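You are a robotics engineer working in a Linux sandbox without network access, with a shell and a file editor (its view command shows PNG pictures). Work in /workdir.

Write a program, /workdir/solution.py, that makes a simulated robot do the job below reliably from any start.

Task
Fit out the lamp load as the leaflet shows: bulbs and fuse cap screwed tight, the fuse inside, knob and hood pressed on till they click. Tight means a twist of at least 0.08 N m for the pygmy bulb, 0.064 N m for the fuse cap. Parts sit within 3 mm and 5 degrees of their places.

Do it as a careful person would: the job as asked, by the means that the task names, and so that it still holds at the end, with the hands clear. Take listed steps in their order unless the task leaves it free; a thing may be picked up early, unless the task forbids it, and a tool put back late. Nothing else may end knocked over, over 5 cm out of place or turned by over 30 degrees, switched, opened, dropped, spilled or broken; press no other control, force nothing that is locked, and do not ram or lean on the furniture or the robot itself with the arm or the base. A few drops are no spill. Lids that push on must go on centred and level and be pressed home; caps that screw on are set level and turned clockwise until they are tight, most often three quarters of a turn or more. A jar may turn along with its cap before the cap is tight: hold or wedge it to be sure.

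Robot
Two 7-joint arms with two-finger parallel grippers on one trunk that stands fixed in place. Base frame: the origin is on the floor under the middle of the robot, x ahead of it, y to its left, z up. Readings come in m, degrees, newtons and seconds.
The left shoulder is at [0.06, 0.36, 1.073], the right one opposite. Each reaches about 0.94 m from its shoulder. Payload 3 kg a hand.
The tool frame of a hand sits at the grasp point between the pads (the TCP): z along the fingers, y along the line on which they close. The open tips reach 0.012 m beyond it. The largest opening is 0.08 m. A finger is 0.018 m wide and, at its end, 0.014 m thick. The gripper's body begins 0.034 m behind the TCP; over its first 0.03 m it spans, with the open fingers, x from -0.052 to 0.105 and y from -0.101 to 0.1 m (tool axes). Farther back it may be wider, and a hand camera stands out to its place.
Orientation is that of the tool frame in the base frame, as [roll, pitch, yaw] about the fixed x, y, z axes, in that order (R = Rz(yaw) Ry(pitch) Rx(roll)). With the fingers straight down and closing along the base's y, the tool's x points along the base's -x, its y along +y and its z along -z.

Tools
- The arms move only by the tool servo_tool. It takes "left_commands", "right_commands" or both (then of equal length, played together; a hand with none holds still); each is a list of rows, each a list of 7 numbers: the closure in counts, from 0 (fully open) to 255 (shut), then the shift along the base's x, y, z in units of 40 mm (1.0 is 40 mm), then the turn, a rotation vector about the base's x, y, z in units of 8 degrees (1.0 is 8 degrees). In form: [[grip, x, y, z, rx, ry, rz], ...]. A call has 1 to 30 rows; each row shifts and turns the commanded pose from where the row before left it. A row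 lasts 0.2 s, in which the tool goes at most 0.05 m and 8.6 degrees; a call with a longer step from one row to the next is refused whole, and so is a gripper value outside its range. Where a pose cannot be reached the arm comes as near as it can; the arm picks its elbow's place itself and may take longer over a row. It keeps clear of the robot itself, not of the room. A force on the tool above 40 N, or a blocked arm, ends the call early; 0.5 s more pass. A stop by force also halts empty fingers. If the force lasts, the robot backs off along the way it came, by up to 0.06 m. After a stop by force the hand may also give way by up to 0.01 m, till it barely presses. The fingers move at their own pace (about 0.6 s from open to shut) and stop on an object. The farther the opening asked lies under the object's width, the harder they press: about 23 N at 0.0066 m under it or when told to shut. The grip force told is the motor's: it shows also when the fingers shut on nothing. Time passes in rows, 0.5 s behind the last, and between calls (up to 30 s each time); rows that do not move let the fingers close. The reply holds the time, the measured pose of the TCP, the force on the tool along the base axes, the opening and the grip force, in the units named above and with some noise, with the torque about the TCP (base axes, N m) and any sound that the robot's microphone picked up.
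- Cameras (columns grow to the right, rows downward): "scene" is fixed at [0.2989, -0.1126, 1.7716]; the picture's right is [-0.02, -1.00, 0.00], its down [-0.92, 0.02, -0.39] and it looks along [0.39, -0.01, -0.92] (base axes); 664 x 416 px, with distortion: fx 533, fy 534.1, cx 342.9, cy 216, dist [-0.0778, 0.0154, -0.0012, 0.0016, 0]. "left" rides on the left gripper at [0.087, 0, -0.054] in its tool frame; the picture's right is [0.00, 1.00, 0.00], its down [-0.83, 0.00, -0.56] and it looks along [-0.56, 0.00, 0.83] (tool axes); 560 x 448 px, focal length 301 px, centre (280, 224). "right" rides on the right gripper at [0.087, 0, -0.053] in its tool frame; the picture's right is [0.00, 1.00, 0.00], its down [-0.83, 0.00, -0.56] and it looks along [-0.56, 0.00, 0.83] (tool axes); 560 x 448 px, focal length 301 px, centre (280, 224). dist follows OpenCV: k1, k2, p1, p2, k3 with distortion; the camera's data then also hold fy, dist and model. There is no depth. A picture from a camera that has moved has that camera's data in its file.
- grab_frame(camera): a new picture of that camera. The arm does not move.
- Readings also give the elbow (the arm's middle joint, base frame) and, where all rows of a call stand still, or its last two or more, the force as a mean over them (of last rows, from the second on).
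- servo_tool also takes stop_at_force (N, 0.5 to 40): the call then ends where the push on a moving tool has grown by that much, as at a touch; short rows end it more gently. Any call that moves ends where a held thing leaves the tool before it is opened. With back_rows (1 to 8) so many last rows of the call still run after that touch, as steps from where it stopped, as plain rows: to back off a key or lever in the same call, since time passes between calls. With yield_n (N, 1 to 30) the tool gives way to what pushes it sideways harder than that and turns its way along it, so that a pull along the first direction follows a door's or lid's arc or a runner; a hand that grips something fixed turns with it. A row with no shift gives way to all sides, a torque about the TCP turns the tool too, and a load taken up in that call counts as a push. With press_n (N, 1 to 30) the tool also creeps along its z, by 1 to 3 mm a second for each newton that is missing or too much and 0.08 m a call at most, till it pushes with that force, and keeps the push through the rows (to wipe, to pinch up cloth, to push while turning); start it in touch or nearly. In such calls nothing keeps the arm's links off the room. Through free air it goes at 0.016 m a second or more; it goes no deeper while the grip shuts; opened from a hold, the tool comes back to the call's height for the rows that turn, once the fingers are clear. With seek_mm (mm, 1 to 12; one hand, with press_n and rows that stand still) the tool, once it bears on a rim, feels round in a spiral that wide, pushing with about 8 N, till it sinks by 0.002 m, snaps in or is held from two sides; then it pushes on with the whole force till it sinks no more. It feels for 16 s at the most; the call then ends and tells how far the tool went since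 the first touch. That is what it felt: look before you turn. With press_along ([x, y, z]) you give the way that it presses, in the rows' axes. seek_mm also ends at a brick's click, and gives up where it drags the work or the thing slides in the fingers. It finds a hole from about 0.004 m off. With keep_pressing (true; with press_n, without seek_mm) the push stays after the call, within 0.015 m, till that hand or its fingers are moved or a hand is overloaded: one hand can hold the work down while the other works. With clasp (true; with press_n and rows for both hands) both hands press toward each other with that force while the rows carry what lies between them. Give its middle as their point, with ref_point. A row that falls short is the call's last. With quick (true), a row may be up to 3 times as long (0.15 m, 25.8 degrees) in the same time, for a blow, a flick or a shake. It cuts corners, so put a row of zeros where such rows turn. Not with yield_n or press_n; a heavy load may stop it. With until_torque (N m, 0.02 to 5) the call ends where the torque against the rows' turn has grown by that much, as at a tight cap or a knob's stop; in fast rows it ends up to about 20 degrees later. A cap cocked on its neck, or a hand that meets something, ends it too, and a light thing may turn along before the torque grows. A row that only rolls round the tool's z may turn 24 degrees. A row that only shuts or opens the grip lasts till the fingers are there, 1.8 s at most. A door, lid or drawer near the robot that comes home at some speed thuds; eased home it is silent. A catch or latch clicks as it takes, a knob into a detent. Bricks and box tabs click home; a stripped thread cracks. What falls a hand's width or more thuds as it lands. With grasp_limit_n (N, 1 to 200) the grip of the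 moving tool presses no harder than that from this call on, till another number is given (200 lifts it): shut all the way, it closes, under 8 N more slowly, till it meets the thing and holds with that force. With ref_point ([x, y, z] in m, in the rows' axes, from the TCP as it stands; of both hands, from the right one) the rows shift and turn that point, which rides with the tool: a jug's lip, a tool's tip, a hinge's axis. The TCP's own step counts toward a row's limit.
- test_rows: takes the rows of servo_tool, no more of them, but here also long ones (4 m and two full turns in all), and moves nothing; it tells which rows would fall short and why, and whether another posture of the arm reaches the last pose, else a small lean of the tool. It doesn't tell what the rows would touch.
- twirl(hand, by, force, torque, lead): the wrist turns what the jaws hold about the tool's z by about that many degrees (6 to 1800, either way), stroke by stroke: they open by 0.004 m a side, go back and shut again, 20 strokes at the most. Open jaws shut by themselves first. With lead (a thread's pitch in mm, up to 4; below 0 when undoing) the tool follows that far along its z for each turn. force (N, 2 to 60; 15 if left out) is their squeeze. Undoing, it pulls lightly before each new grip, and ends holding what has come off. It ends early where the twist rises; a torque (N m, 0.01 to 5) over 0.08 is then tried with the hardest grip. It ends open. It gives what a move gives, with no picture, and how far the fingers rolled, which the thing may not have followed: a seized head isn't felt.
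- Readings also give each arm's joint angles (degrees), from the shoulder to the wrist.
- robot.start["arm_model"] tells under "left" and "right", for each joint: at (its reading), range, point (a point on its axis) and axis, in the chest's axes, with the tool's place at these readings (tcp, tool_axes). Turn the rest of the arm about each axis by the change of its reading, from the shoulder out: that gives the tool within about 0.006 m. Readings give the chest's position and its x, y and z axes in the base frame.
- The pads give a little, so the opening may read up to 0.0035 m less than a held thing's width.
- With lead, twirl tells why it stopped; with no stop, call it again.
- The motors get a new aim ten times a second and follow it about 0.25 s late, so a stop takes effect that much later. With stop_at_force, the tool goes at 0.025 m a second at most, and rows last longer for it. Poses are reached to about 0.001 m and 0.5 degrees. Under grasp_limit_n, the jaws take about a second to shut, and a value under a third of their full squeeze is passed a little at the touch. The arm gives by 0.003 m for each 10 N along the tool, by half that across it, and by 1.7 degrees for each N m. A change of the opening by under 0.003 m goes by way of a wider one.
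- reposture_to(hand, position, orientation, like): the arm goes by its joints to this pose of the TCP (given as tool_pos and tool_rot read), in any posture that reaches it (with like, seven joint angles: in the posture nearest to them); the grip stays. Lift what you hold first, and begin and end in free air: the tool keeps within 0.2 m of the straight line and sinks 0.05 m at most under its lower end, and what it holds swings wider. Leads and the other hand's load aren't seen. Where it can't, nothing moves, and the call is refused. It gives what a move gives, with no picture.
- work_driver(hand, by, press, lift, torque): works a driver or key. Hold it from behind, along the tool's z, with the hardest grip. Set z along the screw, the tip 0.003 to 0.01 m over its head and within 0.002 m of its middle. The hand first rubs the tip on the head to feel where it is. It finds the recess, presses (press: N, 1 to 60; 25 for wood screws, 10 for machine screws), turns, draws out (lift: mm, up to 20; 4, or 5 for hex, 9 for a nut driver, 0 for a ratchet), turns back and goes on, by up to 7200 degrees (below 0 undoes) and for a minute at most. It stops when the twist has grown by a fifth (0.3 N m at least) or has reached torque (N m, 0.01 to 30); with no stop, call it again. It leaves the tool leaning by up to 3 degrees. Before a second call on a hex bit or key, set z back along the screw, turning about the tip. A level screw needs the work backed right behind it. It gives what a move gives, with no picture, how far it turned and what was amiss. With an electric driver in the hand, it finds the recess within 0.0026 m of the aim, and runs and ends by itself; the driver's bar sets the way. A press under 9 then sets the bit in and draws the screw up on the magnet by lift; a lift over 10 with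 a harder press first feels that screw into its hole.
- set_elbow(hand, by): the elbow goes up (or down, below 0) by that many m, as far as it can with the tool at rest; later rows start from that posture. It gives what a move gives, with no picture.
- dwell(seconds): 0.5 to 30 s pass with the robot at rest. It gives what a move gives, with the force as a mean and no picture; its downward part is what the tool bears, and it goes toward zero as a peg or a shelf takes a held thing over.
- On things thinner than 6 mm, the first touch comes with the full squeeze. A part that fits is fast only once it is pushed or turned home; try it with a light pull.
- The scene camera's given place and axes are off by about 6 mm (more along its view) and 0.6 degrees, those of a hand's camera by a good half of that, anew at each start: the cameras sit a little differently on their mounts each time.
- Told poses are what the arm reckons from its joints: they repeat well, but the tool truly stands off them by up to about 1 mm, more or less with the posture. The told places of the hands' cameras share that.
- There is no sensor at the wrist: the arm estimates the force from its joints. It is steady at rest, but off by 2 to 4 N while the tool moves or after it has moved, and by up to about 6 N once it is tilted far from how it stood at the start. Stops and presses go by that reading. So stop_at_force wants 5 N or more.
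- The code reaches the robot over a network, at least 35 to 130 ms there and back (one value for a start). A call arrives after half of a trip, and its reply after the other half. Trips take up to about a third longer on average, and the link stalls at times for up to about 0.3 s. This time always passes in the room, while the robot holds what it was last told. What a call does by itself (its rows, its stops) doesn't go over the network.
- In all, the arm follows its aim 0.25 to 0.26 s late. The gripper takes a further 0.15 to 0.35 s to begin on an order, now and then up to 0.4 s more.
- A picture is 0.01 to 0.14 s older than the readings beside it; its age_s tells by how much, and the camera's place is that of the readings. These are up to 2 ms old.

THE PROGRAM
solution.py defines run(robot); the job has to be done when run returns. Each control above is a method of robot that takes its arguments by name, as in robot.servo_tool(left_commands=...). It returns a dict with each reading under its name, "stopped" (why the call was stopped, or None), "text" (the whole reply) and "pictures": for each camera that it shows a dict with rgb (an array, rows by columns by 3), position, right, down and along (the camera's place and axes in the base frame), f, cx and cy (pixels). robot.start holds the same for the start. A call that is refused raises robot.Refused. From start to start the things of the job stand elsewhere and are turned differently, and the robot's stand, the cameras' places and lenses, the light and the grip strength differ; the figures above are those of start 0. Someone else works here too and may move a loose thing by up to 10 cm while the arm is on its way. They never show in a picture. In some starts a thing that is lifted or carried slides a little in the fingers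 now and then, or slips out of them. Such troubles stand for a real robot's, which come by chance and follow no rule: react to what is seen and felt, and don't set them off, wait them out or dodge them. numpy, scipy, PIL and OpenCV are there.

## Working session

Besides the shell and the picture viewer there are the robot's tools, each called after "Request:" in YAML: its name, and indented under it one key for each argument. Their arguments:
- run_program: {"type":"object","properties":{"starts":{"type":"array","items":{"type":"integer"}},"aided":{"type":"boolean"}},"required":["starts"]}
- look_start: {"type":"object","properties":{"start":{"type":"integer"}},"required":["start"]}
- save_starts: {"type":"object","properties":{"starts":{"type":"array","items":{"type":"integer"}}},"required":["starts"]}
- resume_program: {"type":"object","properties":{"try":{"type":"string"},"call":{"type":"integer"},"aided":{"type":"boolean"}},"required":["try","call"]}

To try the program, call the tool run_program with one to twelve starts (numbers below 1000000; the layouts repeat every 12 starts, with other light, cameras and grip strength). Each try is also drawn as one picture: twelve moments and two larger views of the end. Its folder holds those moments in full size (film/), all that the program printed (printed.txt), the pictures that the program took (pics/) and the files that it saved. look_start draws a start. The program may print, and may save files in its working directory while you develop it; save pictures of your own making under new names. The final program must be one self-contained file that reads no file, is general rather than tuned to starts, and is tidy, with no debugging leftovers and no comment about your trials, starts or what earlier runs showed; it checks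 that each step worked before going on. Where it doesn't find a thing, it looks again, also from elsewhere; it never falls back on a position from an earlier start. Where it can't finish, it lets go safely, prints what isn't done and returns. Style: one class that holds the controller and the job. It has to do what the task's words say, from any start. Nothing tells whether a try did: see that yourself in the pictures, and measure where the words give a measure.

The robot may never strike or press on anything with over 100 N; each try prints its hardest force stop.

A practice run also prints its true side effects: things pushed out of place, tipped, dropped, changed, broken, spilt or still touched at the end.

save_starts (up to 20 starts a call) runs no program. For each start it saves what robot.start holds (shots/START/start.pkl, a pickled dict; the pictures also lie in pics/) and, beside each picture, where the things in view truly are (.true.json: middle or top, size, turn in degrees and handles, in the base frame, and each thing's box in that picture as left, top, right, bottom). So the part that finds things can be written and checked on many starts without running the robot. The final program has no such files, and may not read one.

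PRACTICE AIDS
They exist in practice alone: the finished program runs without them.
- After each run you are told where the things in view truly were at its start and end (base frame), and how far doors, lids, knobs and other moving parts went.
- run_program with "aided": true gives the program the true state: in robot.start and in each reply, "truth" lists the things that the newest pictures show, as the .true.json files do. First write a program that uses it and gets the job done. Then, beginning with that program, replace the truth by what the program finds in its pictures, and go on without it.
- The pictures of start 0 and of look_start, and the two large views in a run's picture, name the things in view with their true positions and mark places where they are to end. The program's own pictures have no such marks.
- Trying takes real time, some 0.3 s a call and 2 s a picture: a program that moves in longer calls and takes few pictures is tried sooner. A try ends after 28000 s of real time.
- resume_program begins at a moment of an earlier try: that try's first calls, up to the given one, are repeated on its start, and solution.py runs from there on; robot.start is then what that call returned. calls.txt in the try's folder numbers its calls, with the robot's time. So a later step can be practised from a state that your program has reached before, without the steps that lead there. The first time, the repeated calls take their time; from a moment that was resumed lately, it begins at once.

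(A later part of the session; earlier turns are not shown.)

```bash
mkdir -p /workdir/dev; cd /workdir; cat > dev/base.py <<'EOF'
import numpy as np, cv2, time, pickle
from scipy.spatial.transform import Rotation as Rot

def R_of(rpy):
    return Rot.from_euler('xyz', rpy, degrees=True).as_matrix()

def down(yaw=0.0, pitch=0.0):
    """fingers down; yaw 0: closing along base y, camera toward robot. pitch>0 leans fingers forward"""
    R0 = np.diag([-1.0, 1.0, -1.0])
    return Rot.from_euler('z', yaw, degrees=True).as_matrix() @ Rot.from_euler('y', -pitch, degrees=True).as_matrix() @ R0

class B:
    def __init__(s, robot):
        s.r = robot; s.last = robot.start
        s.grip = {'left': 0, 'right': 0}
        s.n = 0
    def pose(s, h):
        return np.array(s.last[h + '_tool_pos']), R_of(s.last[h + '_tool_rot'])
    def call(s, name, **kw):
        t = time.time()
        o = getattr(s.r, name)(**kw)
        if 'left_tool_pos' in o: s.last = o
        s.wall = time.time() - t
        return o
    def rows(s, h, p, R=None, step=0.04, rstep=8.0, grip=None):
        p0, R0 = s.pose(h)
        if R is None: R = R0
        d = np.array(p) - p0
        rv = np.degrees(Rot.from_matrix(R @ R0.T).as_rotvec())
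        n = max(1, int(np.ceil(max(np.linalg.norm(d) / step, np.linalg.norm(rv) / rstep))))
        g = s.grip[h] if grip is None else grip
        s.grip[h] = g
        return [[g] + list(d / n / 0.04) + list(rv / n / 8)] * n
    def move(s, h, p, R=None, step=0.04, rstep=8.0, grip=None, **kw):
        rows = s.rows(h, p, R, step, rstep, grip)
        while rows:
            o = s.call('servo_tool', **{h + '_commands': rows[:30]}, **kw)
            rows = rows[30:]
            if o['stopped']: break
        return o
    def show(s, h, tag=''):
        o = s.last
        print(tag, 't', o['t'], h, o[h + '_tool_pos'], o[h + '_tool_rot'], 'F', o[h + '_contact_force'], 'M', o[h + '_moment'], 'w', o[h + '_grip_width'], o[h + '_grasp_force'], 'q', o[h + '_joint angles'], 'stop', o['stopped'], 'pics', list(o.get('pictures', {})), 'wall %.1f' % s.wall)
    def snap(s, cam, name):
        o = s.call('grab_frame', camera=cam)
        p = o['pictures'][cam]
        cv2.imwrite(name + '.png', p['rgb'][:, :, ::-1])
        pickle.dump((p, {k: v for k, v in o.items() if k != 'pictures'}), open(name + '.pkl', 'wb'))
        return p
    def cam_at(s, h, target, dist, R):
        """TCP position so that the camera looks at target from dist"""
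        c = np.array([0.087, 0, -0.054]); a = np.array([-0.56, 0, 0.83])
        return np.array(target) - R @ (c + a * dist)
EOF
cat dev/base.py > solution.py; cat >> solution.py <<'EOF'

def run(robot):
    b = B(robot)
    R = down(0, 25)
    o = b.move('right', b.cam_at('right', [0.89, -0.383, 0.89], 0.30, R), R); b.show('right')
    print(o['text'])
    b.snap('right', 'leaf_all')
    for i, (y, x, z) in enumerate([(-0.28, 0.92, 0.93), (-0.48, 0.92, 0.93), (-0.48, 0.86, 0.84), (-0.28, 0.86, 0.84)]):
        b.move('right', b.cam_at('right', [x, y, z], 0.19, R), R); b.show('right')
        b.snap('right', 'leaf%d' % i)
    b.move('right', [0.6, -0.3, 1.0], down()); b.show('right')
    for i, (t, d, R) in enumerate([([0.77, 0.08, 0.76], 0.33, down(0, -20)), ([0.795, 0.06, 0.78], 0.2, down(0, 0)), ([0.795, 0.06, 0.78], 0.2, down(0, -30)), ([0.78, 0.22, 0.77], 0.2, down(0, 0)),([0.68, 0.03, 0.75], 0.18, down(0, 0))]):
        b.move('left', b.cam_at('left', t, d, R), R); b.show('left')
        b.snap('left', 'v%d' % i)
    print(b.last['text'])
    print(b.last.get('truth'))
EOF
```

```text
(no output)
```

Request:
run_program:
  starts: [0]
  aided: true

```text
start 0: the program ran to its end; ended at 20 s after 21 calls; force stops 0; side effects: none; picture: runs/003_start0/film.png
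truly, at the start (base frame, m): slim fuse middle [0.837, 0.224, 0.76], turned -88.0 degrees; pygmy bulb middle [0.696, 0.217, 0.771], turned -88.0 degrees; pygmy bulb middle [0.743, 0.219, 0.771], turned -88.0 degrees; pygmy bulb middle [0.79, 0.221, 0.771], turned -88.0 degrees; fuse cap middle [0.681, 0.076, 0.753], turned -95.0 degrees; cream knob middle [0.687, -0.016, 0.749], turned -91.0 degrees; amber hood middle [0.751, -0.106, 0.78], turned 11.0 degrees; soldering iron middle [0.66, 0.5, 0.802], turned 0.0 degrees; iron cord middle [0.658, 0.429, 0.767]; iron rest middle [0.671, 0.5, 0.789], turned -90.0 degrees; bulb rack middle [0.766, 0.22, 0.748], turned -88.0 degrees
truly, at the end (base frame, m): slim fuse middle [0.837, 0.224, 0.76], turned -88.0 degrees; pygmy bulb middle [0.696, 0.217, 0.771], turned -88.0 degrees; pygmy bulb middle [0.743, 0.219, 0.771], turned -88.0 degrees; pygmy bulb middle [0.79, 0.221, 0.771], turned -88.0 degrees; fuse cap middle [0.681, 0.076, 0.753], turned -95.0 degrees; cream knob middle [0.687, -0.016, 0.749], turned -91.0 degrees; amber hood middle [0.751, -0.106, 0.78], turned 11.0 degrees; lamp load case middle [0.795, 0.06, 0.772], turned -90.0 degrees; bulb rack middle [0.766, 0.22, 0.748], turned -88.0 degrees; top drawer unit drawer middle [0.833, 0.06, 0.623], slid to 0.0 (shut 0.0, open 0.485); leaflet middle [0.899, -0.383, 0.873], turned -90.0 degrees; iron cord middle [0.658, 0.429, 0.767]; film capacitor middle [1.083, 0.028, 0.839], turned -71.0 degrees; film capacitor middle [1.083, 0.09, 0.839], turned -99.0 degrees; film capacitor middle [1.083, -0.038, 0.839], turned -108.0 degrees; film capacitor middle [1.083, 0.03, 0.923], turned -98.0 degrees
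truly, parts that move: top right parts cabinet drawer slides from 0 (shut) to 125 (open) mm: 0 at the start, 0 to 0 on the way, 0 at the end; middle right parts cabinet drawer slides from 0 (shut) to 125 (open) mm: 0 at the start, 0 to 0 on the way, 0 at the end; top drawer unit drawer slides from 0 (shut) to 485 (open) mm: 0 at the start, 0 to 0 on the way, 0 at the end; temperature dial turns from 0 (shut) to 240 (open) degrees: 0 at the start, 0 to 0 on the way, 0 at the end
ol's z of: [270.0, -110.0]
chest position: [0.0, 0.0001, 1.0729]
chest axes: [[1.0, 0.0, 0.0], [0.0, 1.0, -0.0002], [0.0, 0.0002, 1.0]]
[{'name': 'slim fuse', 'centre': [0.837, 0.224, 0.76], 'size': [0.006, 0.006, 0.032], 'yaw': -88.0, 'tilt': 0, 'foot_top_z': [0.744, 0.776]}, {'name': 'pygmy bulb', 'centre': [0.696, 0.217, 0.771], 'size': [0.026, 0.025, 0.054], 'yaw': -88.0, 'tilt': 0, 'foot_top_z': [0.744, 0.798]}, {'name': 'pygmy bulb', 'centre': [0.743, 0.219, 0.771], 'size': [0.026, 0.025, 0.054], 'yaw': -88.0, 'tilt': 0, 'foot_top_z': [0.744, 0.798]}, {'name': 'pygmy bulb', 'centre': [0.79, 0.221, 0.771], 'size': [0.026, 0.025, 0.054], 'yaw': -88.0, 'tilt': 0, 'foot_top_z': [0.744, 0.798]}, {'name': 'fuse cap', 'centre': [0.681, 0.076, 0.753], 'size': [0.024, 0.024, 0.027], 'yaw': -95.0, 'tilt': 0, 'foot_top_z': [0.74, 0.767]}, {'name': 'cream knob', 'centre': [0.687, -0.016, 0.749], 'size': [0.025, 0.025, 0.018], 'yaw': -91.0, 'tilt': 0, 'foot_top_z': [0.74, 0.758]}, {'name': 'amber hood', 'centre': [0.751, -0.106, 0.78], 'size': [0.148, 0.053, 0.08], 'yaw': 11.0, 'tilt': 0, 'foot_top_z': [0.74, 0.82]}, {'name': 'lamp load case', 'centre': [0.795, 0.06, 0.772], 'size': [0.19, 0.105, 0.065], 'yaw': -90.0, 'tilt': 0, 'foot_top_z': [0.74, 0.805]}, {'name': 'bulb rack', 'centre': [0.766, 0.22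, 0.748], 'size': [0.04, 0.19, 0.016], 'yaw': -88.0, 'tilt': 0, 'foot_top_z': [0.74, 0.756]}, {'name': 'top drawer unit drawer', 'centre': [0.833, 0.06, 0.623], 'handles': [[0.582, 0.06, 0.641]], 'moves': 'slides', 'axis': [-1.0, 0.0, 0.0], 'now': 0.0, 'shut_open': [0.0, 0.485]}, {'name': 'leaflet', 'centre': [0.899, -0.383, 0.873], 'size': [0.42, 0.193, 0.265], 'yaw': -90.0, 'tilt': 0, 'foot_top_z': [0.74, 1.005]}, {'name': 'iron cord', 'centre': [0.658, 0.429, 0.767], 'corners': [[0.841, 0.471, 0.774], [0.532, 0.493, 0.782], [0.531, 0.421, 0.762], [0.794, 0.411, 0.762]], 'top_z': 0.804}, {'name': 'film capacitor', 'centre': [1.083, 0.028, 0.839], 'size': [0.018, 0.022, 0.007], 'yaw': -71.0, 'tilt': 0, 'foot_top_z': [0.836, 0.843]}, {'name': 'film capacitor', 'centre': [1.083, 0.09, 0.839], 'size': [0.018, 0.022, 0.007], 'yaw': -99.0, 'tilt': 0, 'foot_top_z': [0.836, 0.843]}, {'name': 'film capacitor', 'centre': [1.083, -0.038, 0.839], 'size': [0.018, 0.022, 0.007], 'yaw': -108.0, 'tilt': 0, 'foot_top_z': [0.836, 0.843]}, {'name': 'film capacitor', 'centre': [1.083, 0.03, 0.923], 'size': [0.018, 0.022, 0.007], 'yaw': -98.0, 'tilt': 0, 'foot_top_z': [0.92, 0.927]}]
```

```bash
cd /workdir/runs/003_start0; ls . pics film; cat printed.txt | cut -c1-400; cat calls.txt | cut -c1-200
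```

```text
.:
calls.txt
film
film.png
leaf0.pkl
leaf0.png
leaf1.pkl
leaf1.png
leaf2.pkl
leaf2.png
leaf3.pkl
leaf3.png
leaf_all.pkl
leaf_all.png
pics
printed.txt
solution.py
v0.pkl
v0.png
v1.pkl
v1.png
v2.pkl
v2.png
v3.pkl
v3.png
v4.pkl
v4.png

film:
00_0s.png
01_0s.png
02_5s.png
03_5s.png
04_5s.png
05_12s.png
06_12s.png
07_17s.png
08_17s.png
09_17s.png
10_20s.png
11_20s.png

pics:
000_left.json
000_left.png
000_right.json
000_right.png
000_scene.json
000_scene.png
002_right.json
002_right.png
004_right.json
004_right.png
007_right.json
007_right.png
009_right.json
009_right.png
011_right.json
011_right.png
015_left.json
015_left.png
017_left.json
017_left.png
020_left.json
020_left.png
022_left.json
022_left.png
024_left.json
024_left.png
 t 1.9 right [0.7337, -0.3826, 1.0337] [-179.9, 24.6, -179.7] F [-1.9, 0.8, 0.9] M [-0.22, -0.11, 0.0] w 0.0799 0.0 q [0.4, 14.0, -2.4, 114.5, 3.0, 27.0, -4.5] stop None pics [] wall 1.5
t: 1.9
left_tool_pos: [0.5113, 0.2806, 1.0755]
left_tool_rot: [180.0, 0.0, -180.0]
left_contact_force: [0.4, 0.6, -0.4]
left_moment: [-0.05, 0.11, -0.03]
left_grip_width: 0.0799
left_grasp_force: 0.1
left_joint angles: [4.2, -15.5, 5.5, 134.9, 1.7, 60.5, 8.7]
left_elbow: [0.054, 0.353, 1.3992]
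right_tool_pos: [0.7337, -0.3826, 1.0337]
right_tool_rot: [-179.9, 24.6, -179.7]
right_contact_force: [-1.9, 0.8, 0.9]
right_moment: [-0.22, -0.11, 0.0]
right_grip_width: 0.0799
right_grasp_force: 0.0
right_joint angles: [0.4, 14.0, -2.4, 114.5, 3.0, 27.0, -4.5]
right_elbow: [0.216, -0.3619, 1.3598]
right joints allow a turn about the tool's z of: [130.0, -240.0]
chest position: [-0.0002, 0.0001, 1.0729]
chest axes: [[1.0, 0.0, 0.0002], [0.0, 1.0, -0.0002], [-0.0002, 0.0002, 1.0]]
 t 3.5 right [0.8588, -0.2809, 1.0145] [-180.0, 25.2, 179.5] F [-1.9, -0.4, -1.1] M [-0.02, -0.37, 0.05] w 0.0799 0.2 q [8.4, 37.7, -3.2, 80.5, -1.7, 36.9, 8.0] stop None pics [] wall 1.4
 t 5.2 right [0.8587, -0.4788, 1.0165] [179.9, 25.4, -179.7] F [0.3, 1.9, 0.3] M [-0.22, 0.04, -0.04] w 0.0799 0.2 q [-9.6, 38.5, 0.9, 78.8, 5.8, 37.8, -13.2] stop None pics [] wall 1.2
 t 6.5 right [0.7989, -0.4807, 0.9257] [179.9, 25.0, 179.8] F [0.3, -1.9, 0.7] M [0.2, 0.01, 0.06] w 0.0799 0.1 q [-11.2, 35.0, 2.2, 98.9, 7.7, 21.6, -16.1] stop None pics [] wall 1.0
 t 9.1 right [0.799, -0.2808, 0.926] [180.0, 24.9, 179.8] F [-1.2, -0.2, -1.2] M [0.0, -0.22, 0.06] w 0.0799 0.1 q [11.5, 34.2, -5.7, 100.6, 0.2, 20.6, 7.5] stop None pics [] wall 1.6
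 t 11.6 right [0.5995, -0.2988, 0.9995] [179.9, -0.2, -179.9] F [-2.2, -0.4, 0.8] M [0.02, -0.24, 0.04] w 0.0799 0.1 q [11.2, 4.0, -4.8, 124.7, 0.6, 51.5, 5.9] stop None pics [] wall 1.5
 t 14.4 left [0.7343, 0.0953, 1.0048] [-179.8, -18.2, -179.9] F [0.6, 0.5, -1.7] M [-0.07, 0.03, 0.07] w 0.0799 0.1 q [15.9, 58.5, 9.7, 35.4, -1.3, 103.3, 22.3] stop None pics [] wall 2.8
 t 15.8 left [0.7697, 0.0601, 0.8931] [179.8, -0.3, 179.9] F [0.8, 0.3, 0.5] M [-0.09, -0.02, 0.08] w 0.0799 0.0 q [18.6, 53.6, 7.0, 62.6, -6.3, 64.5, 25.4] stop None pics [] wall 1.0
 t 16.9 left [0.7814, 0.0602, 0.8911] [179.8, -6.4, 179.8] F [1.3, 0.2, -0.6] M [-0.14, 0.07, 0.08] w 0.0799 0.0 q [19.2, 66.9, 7.5, 37.7, -4.7, 81.6, 23.2] stop None pics [] wall 1.1
 t 18.6 left [0.755, 0.2197, 0.882] [-179.6, 0.0, 180.0] F [0.6, -1.1, -0.5] M [0.09, -0.06, 0.13] w 0.0799 0.1 q [6.4, 40.5, 6.0, 87.7, -4.5, 51.9, 13.8] stop None pics [] wall 1.3
 t 20.4 left [0.6667, 0.0312, 0.8461] [179.6, 0.1, -179.9] F [3.0, -0.1, -0.3] M [-0.08, 0.19, 0.0] w 0.0799 0.0 q [22.3, 40.8, 7.3, 93.1, -7.2, 46.6, 32.9] stop None pics [] wall 1.5
t: 20.4
left_tool_pos: [0.6667, 0.0312, 0.8461]
left_tool_rot: [179.6, 0.1, -179.9]
left_contact_force: [3.0, -0.1, -0.3]
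left_moment: [-0.08, 0.19, 0.0]
left_grip_width: 0.0799
left_grasp_force: 0.0
left_joint angles: [22.3, 40.8, 7.3, 93.1, -7.2, 46.6, 32.9]
left_elbow: [0.305, 0.248, 1.2588]
right_tool_pos: [0.5995, -0.2984, 0.9995]
right_tool_rot: [179.9, -0.2, -179.9]
right_contact_force: [-3.3, 1.0, 0.2]
right_moment: [-0.02, -0.36, -0.08]
right_grip_width: 0.0799
right_grasp_force: 0.1
right_joint angles: [11.2, 4.0, -4.8, 124.7, 0.6, 51.5, 6.0]
right_elbow: [0.1638, -0.3462, 1.382]
left joints allow a turn about the tool's z of: [270.0, -110.0]
chest position: [0.0, 0.0001, 1.0729]
chest axes: [[1.0, 0.0, 0.0], [0.0, 1.0, -0.0002], [0.0, 0.0002, 1.0]]
[{'name': 'slim fuse', 'centre': [0.837, 0.224, 0.76], 'size': [0.006, 0.006, 0.032], 'yaw': -88.0, 'tilt': 0, 'foot_top_z': [0.744, 0.776]}, {'name': 'pygmy bulb', 'centre': [0.696, 0.217, 0.771], 'size': [0.026, 0.025, 0.054], 'yaw': -88.0, 'tilt': 0, 'foot_top_z': [0.744, 0.798]}, {'name': 'pygmy bulb', 'centre': [0.743, 0.219, 0.771], 'size': [0.026, 0.025, 0.054], 'yaw': -88.0, 'tilt': 0, 'fo
1 1.9 s servo_tool
2 2.0 s grab_frame
3 3.5 s servo_tool
4 3.6 s grab_frame
5 5.2 s servo_tool
6 5.2 s grab_frame
7 6.5 s servo_tool
8 6.6 s grab_frame
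9 9.1 s servo_tool
10 9.1 s grab_frame
11 11.6 s servo_tool
12 14.4 s servo_tool
13 14.4 s grab_frame
14 15.8 s servo_tool
15 15.9 s grab_frame
16 16.9 s servo_tool
17 16.9 s grab_frame
18 18.6 s servo_tool
19 18.6 s grab_frame
20 20.4 s servo_tool
21 20.4 s grab_frame
```

```bash
cd /workdir; cat > dev/mont.py <<'EOF'
import sys, cv2, numpy as np
# usage: mont.py out cols scale [r] files...
out, cols, sc = sys.argv[1], int(sys.argv[2]), float(sys.argv[3])
fs = sys.argv[4:]
rot = False; crop=None
while fs and (fs[0] == 'r' or fs[0].startswith('c=')):
    if fs[0]=='r': rot = True
    else: crop=[int(v) for v in fs[0][2:].split(',')]
    fs = fs[1:]
ims = []
for f in fs:
    im = cv2.imread(f)
    if im is None: print('missing', f); continue
    if crop: im = im[crop[1]:crop[3], crop[0]:crop[2]]
    if rot: im = im[::-1, ::-1]
    im = cv2.resize(im, None, fx=sc, fy=sc, interpolation=cv2.INTER_CUBIC if sc>1 else cv2.INTER_AREA)
    cv2.putText(im, '/'.join(f.split('/')[-2:])[-36:], (4, 12), 0, 0.4, (0, 255, 255), 1)
    ims.append(im)
H = max(i.shape[0] for i in ims); W = max(i.shape[1] for i in ims)
ims = [np.pad(i, ((0, H - i.shape[0]), (0, W - i.shape[1]), (0, 0))) for i in ims]
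while len(ims) % cols: ims.append(ims[0] * 0)
cv2.imwrite(out, np.vstack([np.hstack(ims[i:i + cols]) for i in range(0, len(ims), cols)]))
EOF
cd runs/003_start0; python3 ../../dev/mont.py /tmp/a.png 2 1.5 r leaf0.png leaf1.png leaf3.png leaf2.png;  python3 ../../dev/mont.py /tmp/b.png 2 1.5 r v0.png v1.png v3.png v4.png
```

```text
(no output)
```

View /tmp/a.png

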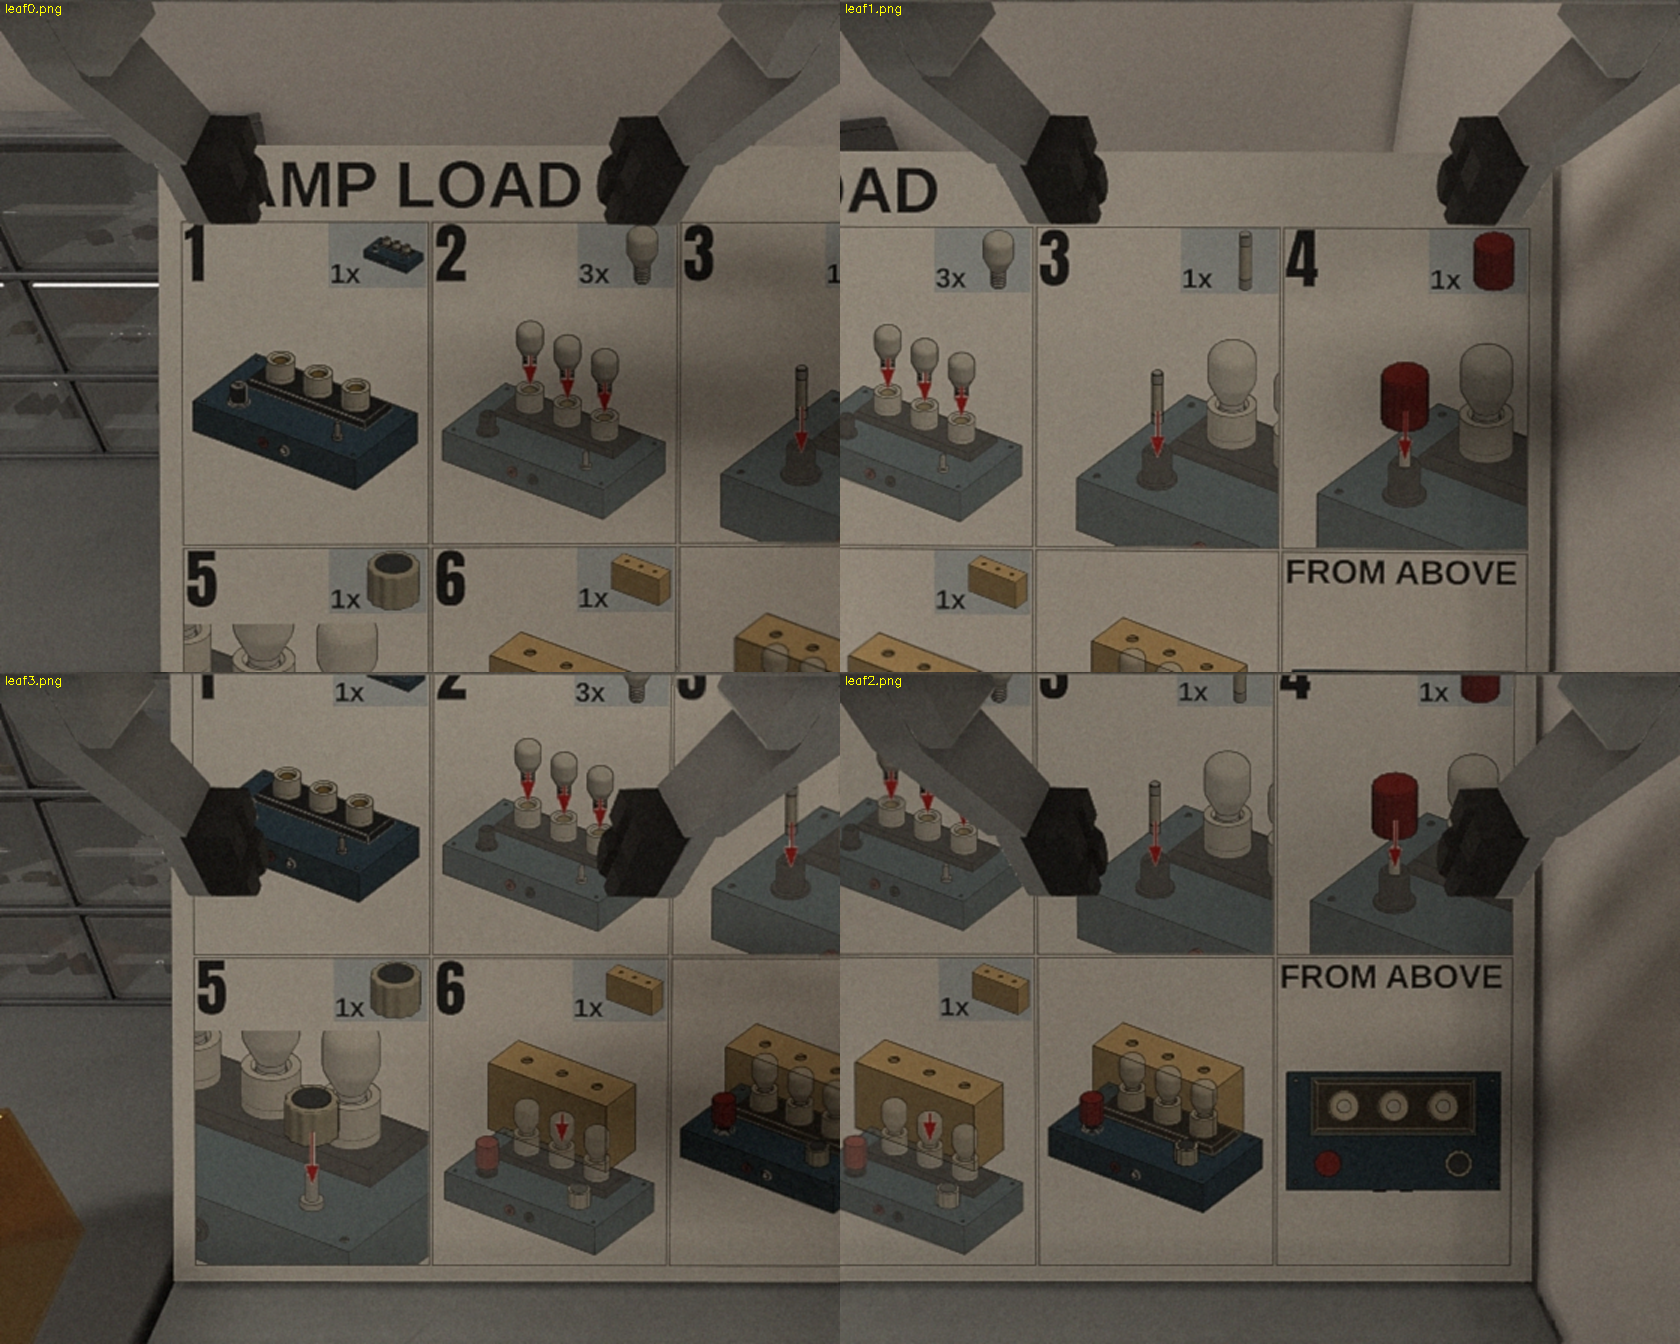

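View /tmp/b.png

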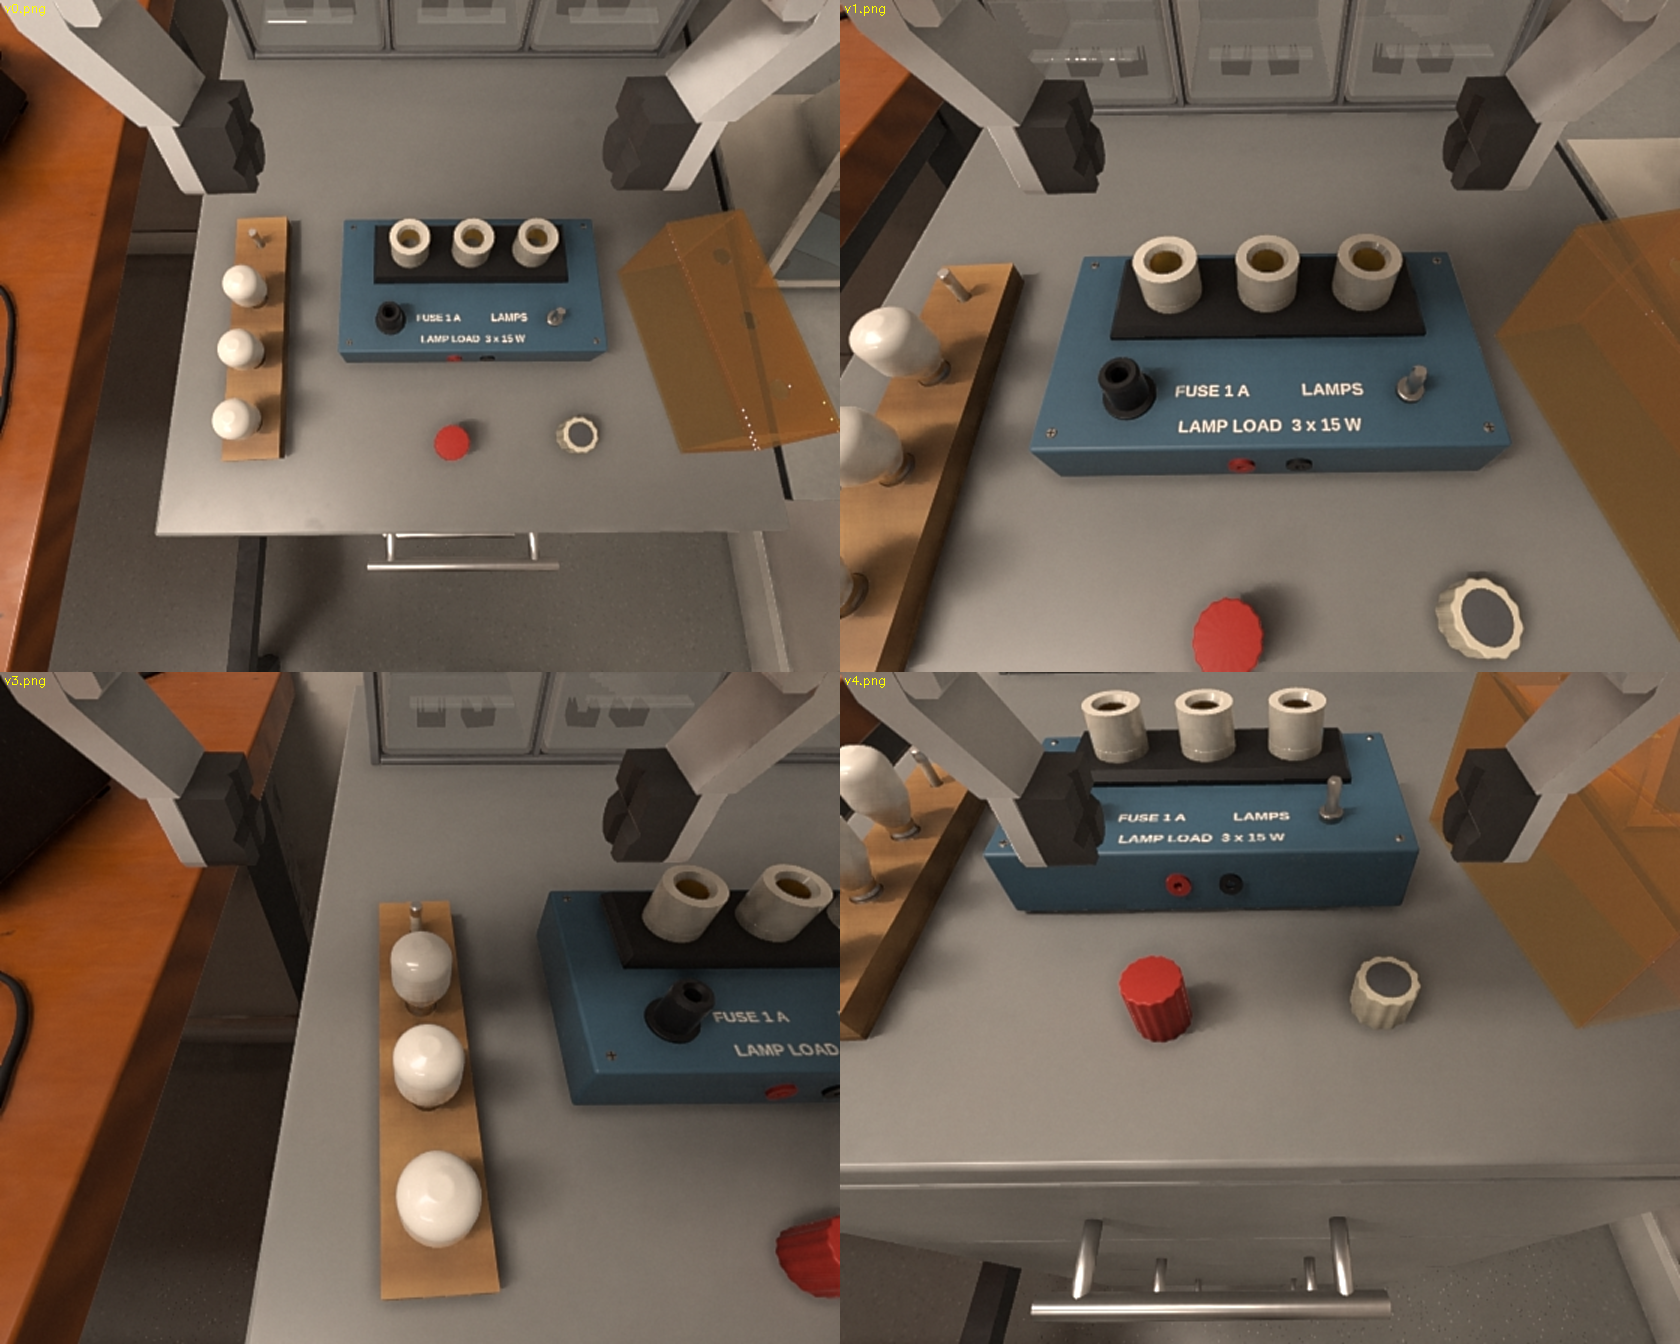

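```bash
cd /workdir; python3 dev/mont.py /tmp/a.png 2 1.5 runs/002_start1/pics/000_scene.png runs/002_start1/pics/000_left.png; cd runs/003_start0;  python3 ../../dev/mont.py /tmp/b.png 2 3 r c=120,130,440,330 v1.png v2.png
```

```text
(no output)
```

View /workdir/runs/003_start0/film.png

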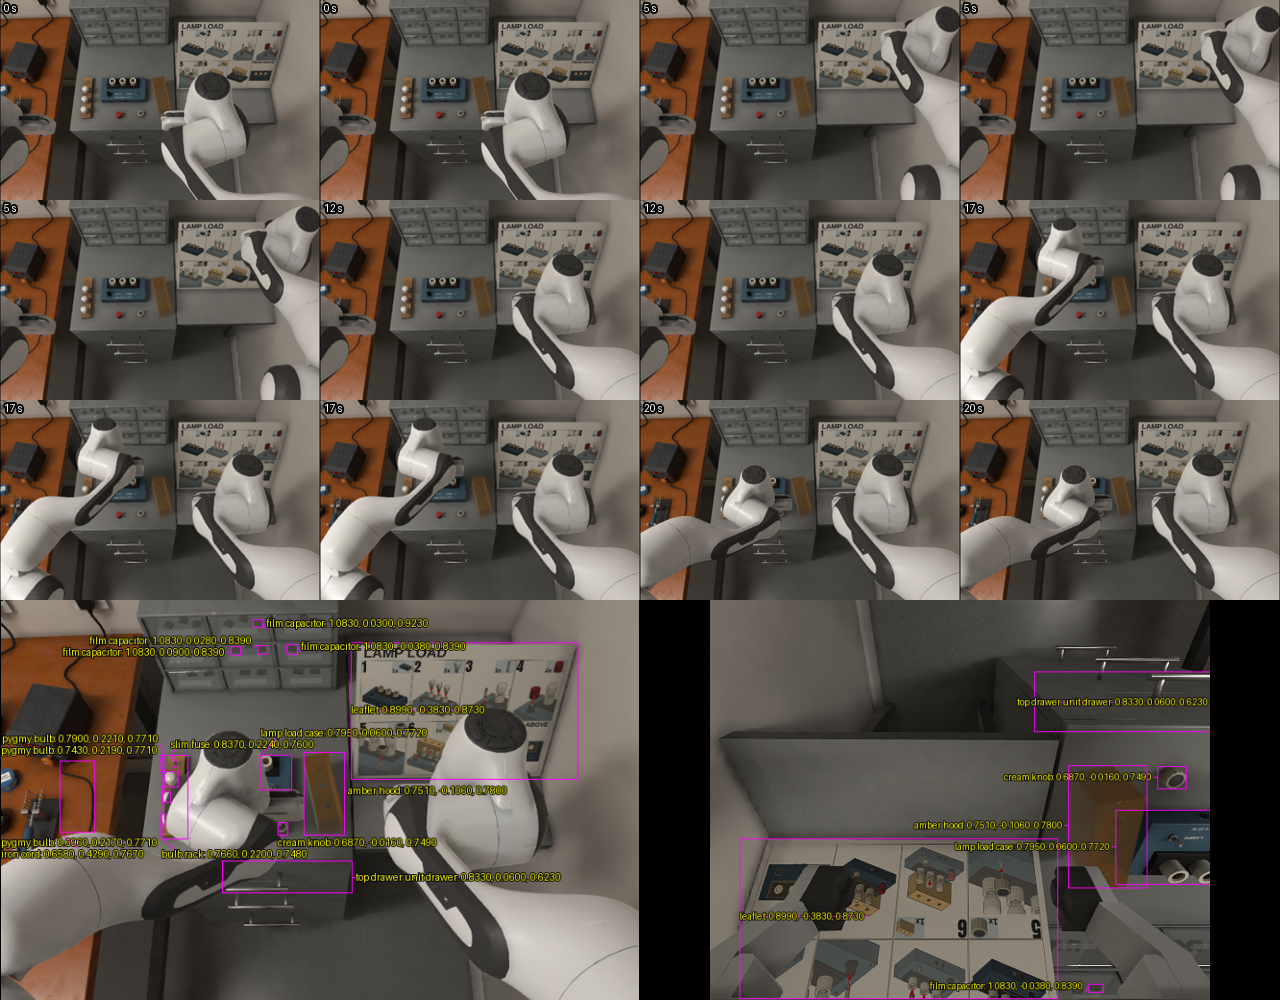

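View /tmp/b.png

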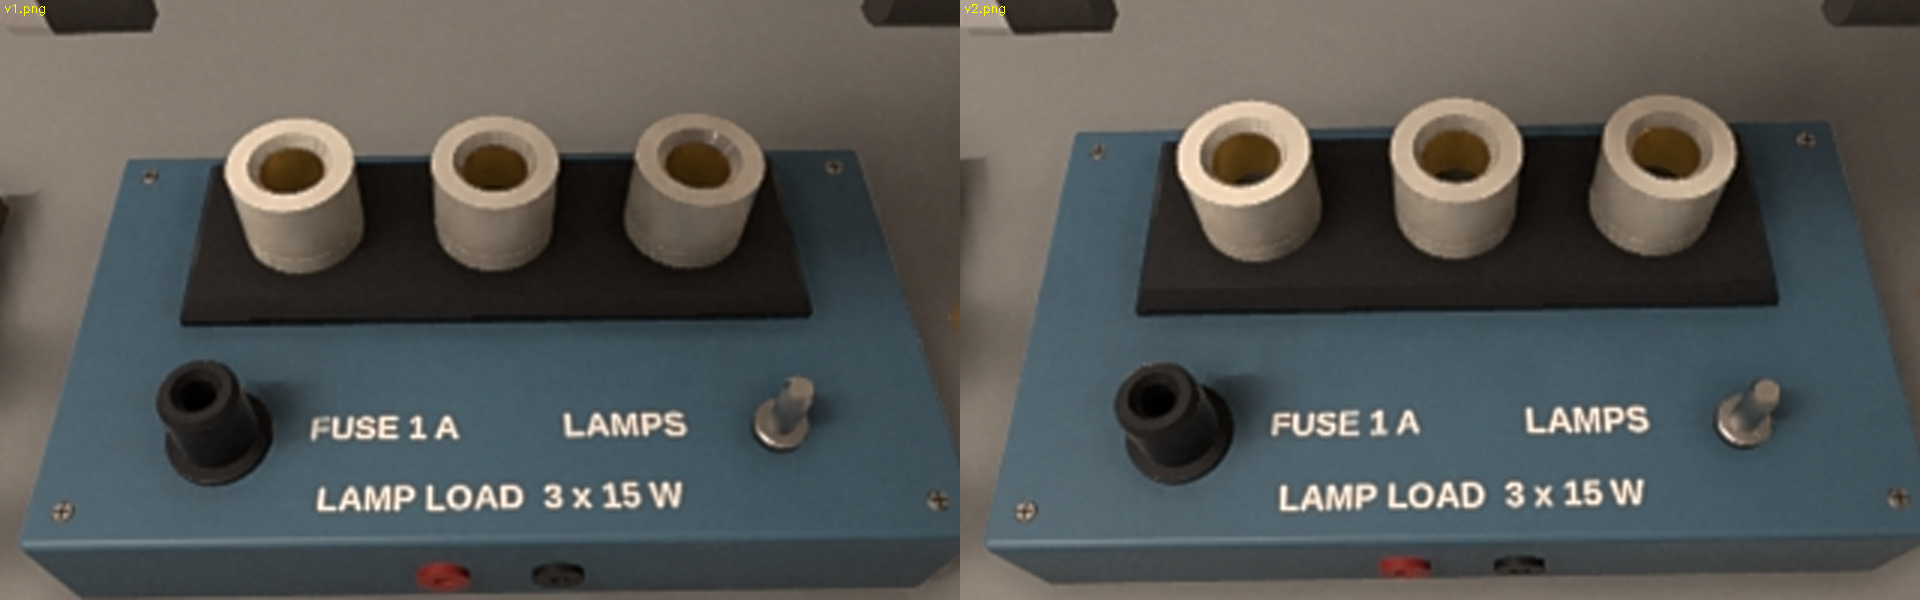

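```bash
cd /workdir; cat dev/base.py > solution.py; cat >> solution.py <<'EOF'

def run(robot):
    b = B(robot)
    for h in ('left',):
      for p in ([0.8165,0.104,0.83],[0.8165,0.06,0.83],[0.8165,0.016,0.83],[0.765,0.002,0.80]):
        for yaw, lean in ((0,0),(-22,15)):
            o = robot.test_rows(**{h+'_commands': b.rows(h, p, down(yaw, lean), step=1, rstep=300)})
            print(p, yaw, lean, o['text'][:500], list(o))
    b.move('right', [0.5, -0.35, 1.05], down())
    C = [0.795, 0.06, 0.78]
    views = [(C, 0.25, 0, 0), (C, 0.25, -60, 0), (C, 0.25, 50, 0), (C, 0.19, -22, 15), (C, 0.19, -70, 15), (C, 0.19, 30, 15), (C,0.2,-100,0),
             ([0.765,0.118,0.79], 0.14, 0, 0), ([0.765,0.118,0.79], 0.14, -60, 0), ([0.765,0.002,0.79], 0.14, 0, 0), ([0.765,0.002,0.79], 0.14, -40, 10),
             ([0.8165,0.06,0.8], 0.14, -20, 15), ([0.8165,0.06,0.8], 0.15, 0, 25), ([0.76,0.22,0.76], 0.2, -60, 0), ([0.76,0.22,0.76], 0.2, 60, 0),([0.837,0.224,0.77], 0.14, -50, 10),
             ([0.69,0.03,0.75], 0.2, -90, 0), ([0.75,-0.1,0.78], 0.25, -60, 0), ([0.75,-0.1,0.78], 0.25, -20, 0), ([0.75,-0.1,0.78], 0.22, -90, 10)]
    for i, (t, d, yaw, lean) in enumerate(views):
        R = down(yaw, lean)
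        p = b.cam_at('left', t, d, R)
        if b.pose('left')[0][2] < 0.89:
            b.move('left', b.pose('left')[0] * [1,1,0] + [0,0,0.9])
        b.move('left', [p[0], p[1], max(p[2], 0.9)], R)
        if p[2] < 0.9: b.move('left', p, R)
        b.show('left', str(i))
        b.snap('left', 'v%02d' % i)
    b.move('left', [0.6, 0.15, 1.0], down(0))
    R = down(90, 55)
    b.move('right', b.cam_at('right', [0.6, 0.15, 1.05], 0.4, R), R); b.show('right')
    b.snap('right', 'h0')
    b.move('left', [0.6, 0.15, 1.0], down(90), grip=150); b.snap('right', 'h1')
    b.move('left', [0.6, 0.15, 1.0], down(-90)); b.move('left', [0.6, 0.15, 1.0], down(-90));b.show('left'); b.snap('right', 'h2')
EOF
```

```text
(no output)
```

Request:
run_program:
  starts: [0]

```text
start 0: the program ran to its end; ended at 93 s after 84 calls; force stops 0; side effects: none; picture: runs/004_start0/film.png
truly, at the start (base frame, m): slim fuse middle [0.837, 0.224, 0.76], turned -88.0 degrees; pygmy bulb middle [0.696, 0.217, 0.771], turned -88.0 degrees; pygmy bulb middle [0.743, 0.219, 0.771], turned -88.0 degrees; pygmy bulb middle [0.79, 0.221, 0.771], turned -88.0 degrees; fuse cap middle [0.681, 0.076, 0.753], turned -95.0 degrees; cream knob middle [0.687, -0.016, 0.749], turned -91.0 degrees; amber hood middle [0.751, -0.106, 0.78], turned 11.0 degrees; soldering iron middle [0.66, 0.5, 0.802], turned 0.0 degrees; iron cord middle [0.658, 0.429, 0.767]; iron rest middle [0.671, 0.5, 0.789], turned -90.0 degrees; bulb rack middle [0.766, 0.22, 0.748], turned -88.0 degrees
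truly, at the end (base frame, m): slim fuse middle [0.837, 0.224, 0.76], turned -88.0 degrees; pygmy bulb middle [0.696, 0.217, 0.771], turned -88.0 degrees; pygmy bulb middle [0.743, 0.219, 0.771], turned -88.0 degrees; pygmy bulb middle [0.79, 0.221, 0.771], turned -88.0 degrees; fuse cap middle [0.681, 0.076, 0.753], turned -95.0 degrees; cream knob middle [0.687, -0.016, 0.749], turned -91.0 degrees; amber hood middle [0.751, -0.106, 0.78], turned 11.0 degrees; bulb rack middle [0.766, 0.22, 0.748], turned -88.0 degrees; lamp load case middle [0.795, 0.06, 0.772], turned -90.0 degrees; iron cord middle [0.658, 0.429, 0.767]; soldering iron middle [0.66, 0.5, 0.802], turned 0.0 degrees; iron rest middle [0.671, 0.5, 0.789], turned -90.0 degrees
truly, parts that move: top drawer unit drawer slides from 0 (shut) to 485 (open) mm: 0 at the start, 0 to 0 on the way, 0 at the end; temperature dial turns from 0 (shut) to 240 (open) degrees: 0 at the start, 0 to 0 on the way, 0 at the end; soldering station switch slides from 0 (shut) to 10 (open) mm: 0 at the start, 0 to 0 on the way, 0 at the end; top left parts cabinet drawer slides from 0 (shut) to 125 (open) mm: 0 at the start, 0 to 0 on the way, 0 at the end
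.1, 18.0, 72.2, -17.3, 57.2, -32.5] stop None pics [] wall 0.7
9 t 41.9 left [0.7744, 0.0024, 0.853] [179.8, 0.1, 179.8] F [1.0, 0.0, 0.8] M [-0.08, 0.08, 0.06] w 0.0799 0.2 q [23.0, 67.3, 8.2, 43.8, -8.3, 69.4, 29.0] stop None pics [] wall 1.4
10 t 45.6 left [0.7635, 0.0029, 0.8522] [-179.6, 10.1, 140.1] F [2.1, 0.9, -1.4] M [-0.22, 0.25, -0.12] w 0.0799 0.0 q [14.6, 55.7, 17.4, 70.2, -15.3, 46.6, -6.9] stop None pics [] wall 0.7
11 t 48.7 left [0.81, 0.0628, 0.8628] [-180.0, 15.0, 160.1] F [1.4, 2.3, 0.0] M [-0.29, 0.19, -0.11] w 0.0799 0.1 q [14.0, 55.1, 11.1, 69.8, -13.7, 41.2, 8.5] stop None pics [] wall 0.9
12 t 52.3 left [0.7896, 0.0604, 0.8658] [179.8, 25.1, -179.8] F [1.8, 2.0, -0.9] M [-0.31, 0.03, 0.0] w 0.0799 0.0 q [24.6, 48.1, -2.4, 84.3, -19.1, 25.7, 39.3] stop None pics [] wall 0.6
13 t 56.2 left [0.7476, 0.2423, 0.8721] [179.7, -0.2, 120.1] F [1.6, 0.1, -0.6] M [-0.02, 0.13, 0.05] w 0.0799 0.0 q [-5.9, 41.1, 18.9, 90.8, -16.4, 50.8, -40.8] stop None pics [] wall 0.5
14 t 61.8 left [0.7479, 0.1984, 0.8732] [-179.9, 0.1, -120.0] F [1.7, 0.8, 0.3] M [-0.21, 0.16, 0.07] w 0.0799 0.0 q [13.5, 40.7, -0.3, 88.5, 0.2, 50.6, 73.1] stop None pics [] wall 1.4
15 t 67.0 left [0.8359, 0.2256, 0.833] [179.9, 10.1, 130.1] F [3.1, 0.7, 0.3] M [-0.17, 0.28, 0.02] w 0.0799 0.0 q [-4.2, 59.0, 19.6, 67.4, -12.9, 48.5, -36.8] stop None pics [] wall 1.4
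16 t 71.0 left [0.6906, 0.0552, 0.8625] [179.8, 0.4, 90.1] F [0.9, 0.9, -1.4] M [-0.14, 0.03, 0.09] w 0.0799 0.0 q [3.0, 44.5, 27.9, 89.9, -24.4, 51.4, -50.5] stop None pics [] wall 0.7
17 t 73.1 left [0.7236, -0.0552, 0.9343] [180.0, 0.2, 120.3] F [2.2, 0.9, -0.7] M [-0.2, 0.21, 0.03] w 0.0799 0.1 q [20.1, 56.3, 22.3, 54.7, -19.3, 71.9, -20.6] stop None pics [] wall 1.6
18 t 74.7 left [0.6994, -0.0819, 0.9336] [-179.9, -0.2, 159.7] F [1.3, 2.0, -0.2] M [-0.2, 0.04, 0.03] w 0.0799 0.0 q [25.4, 53.9, 16.5, 57.6, -14.0, 70.4, 19.8] stop None pics [] wall 1.3
19 t 78.0 left [0.75, -0.0427, 0.9001] [179.8, 9.9, 89.8] F [1.3, 1.7, 1.4] M [-0.26, 0.08, -0.07] w 0.0799 0.1 q [12.4, 60.2, 29.5, 57.2, -18.8, 62.4, -55.0] stop None pics [] wall 2.1
 t 84.2 right [0.5998, -0.1565, 1.0972] [-179.4, 54.9, -89.3] F [-4.8, 0.7, -1.7] M [0.09, -0.26, -0.22] w 0.0799 0.0 q [29.5, 2.7, -23.0, 120.3, 63.0, 67.6, -115.6] stop None pics [] wall 2.2
 t 93.1 left [0.5999, 0.1502, 0.9999] [-179.9, 0.0, 90.0] F [2.3, -0.3, 0.1] M [-0.08, 0.14, -0.02] w 0.0326 0.0 q [-3.3, 10.7, 25.4, 117.0, -5.6, 53.5, -64.9] stop None pics [] wall 1.2
```

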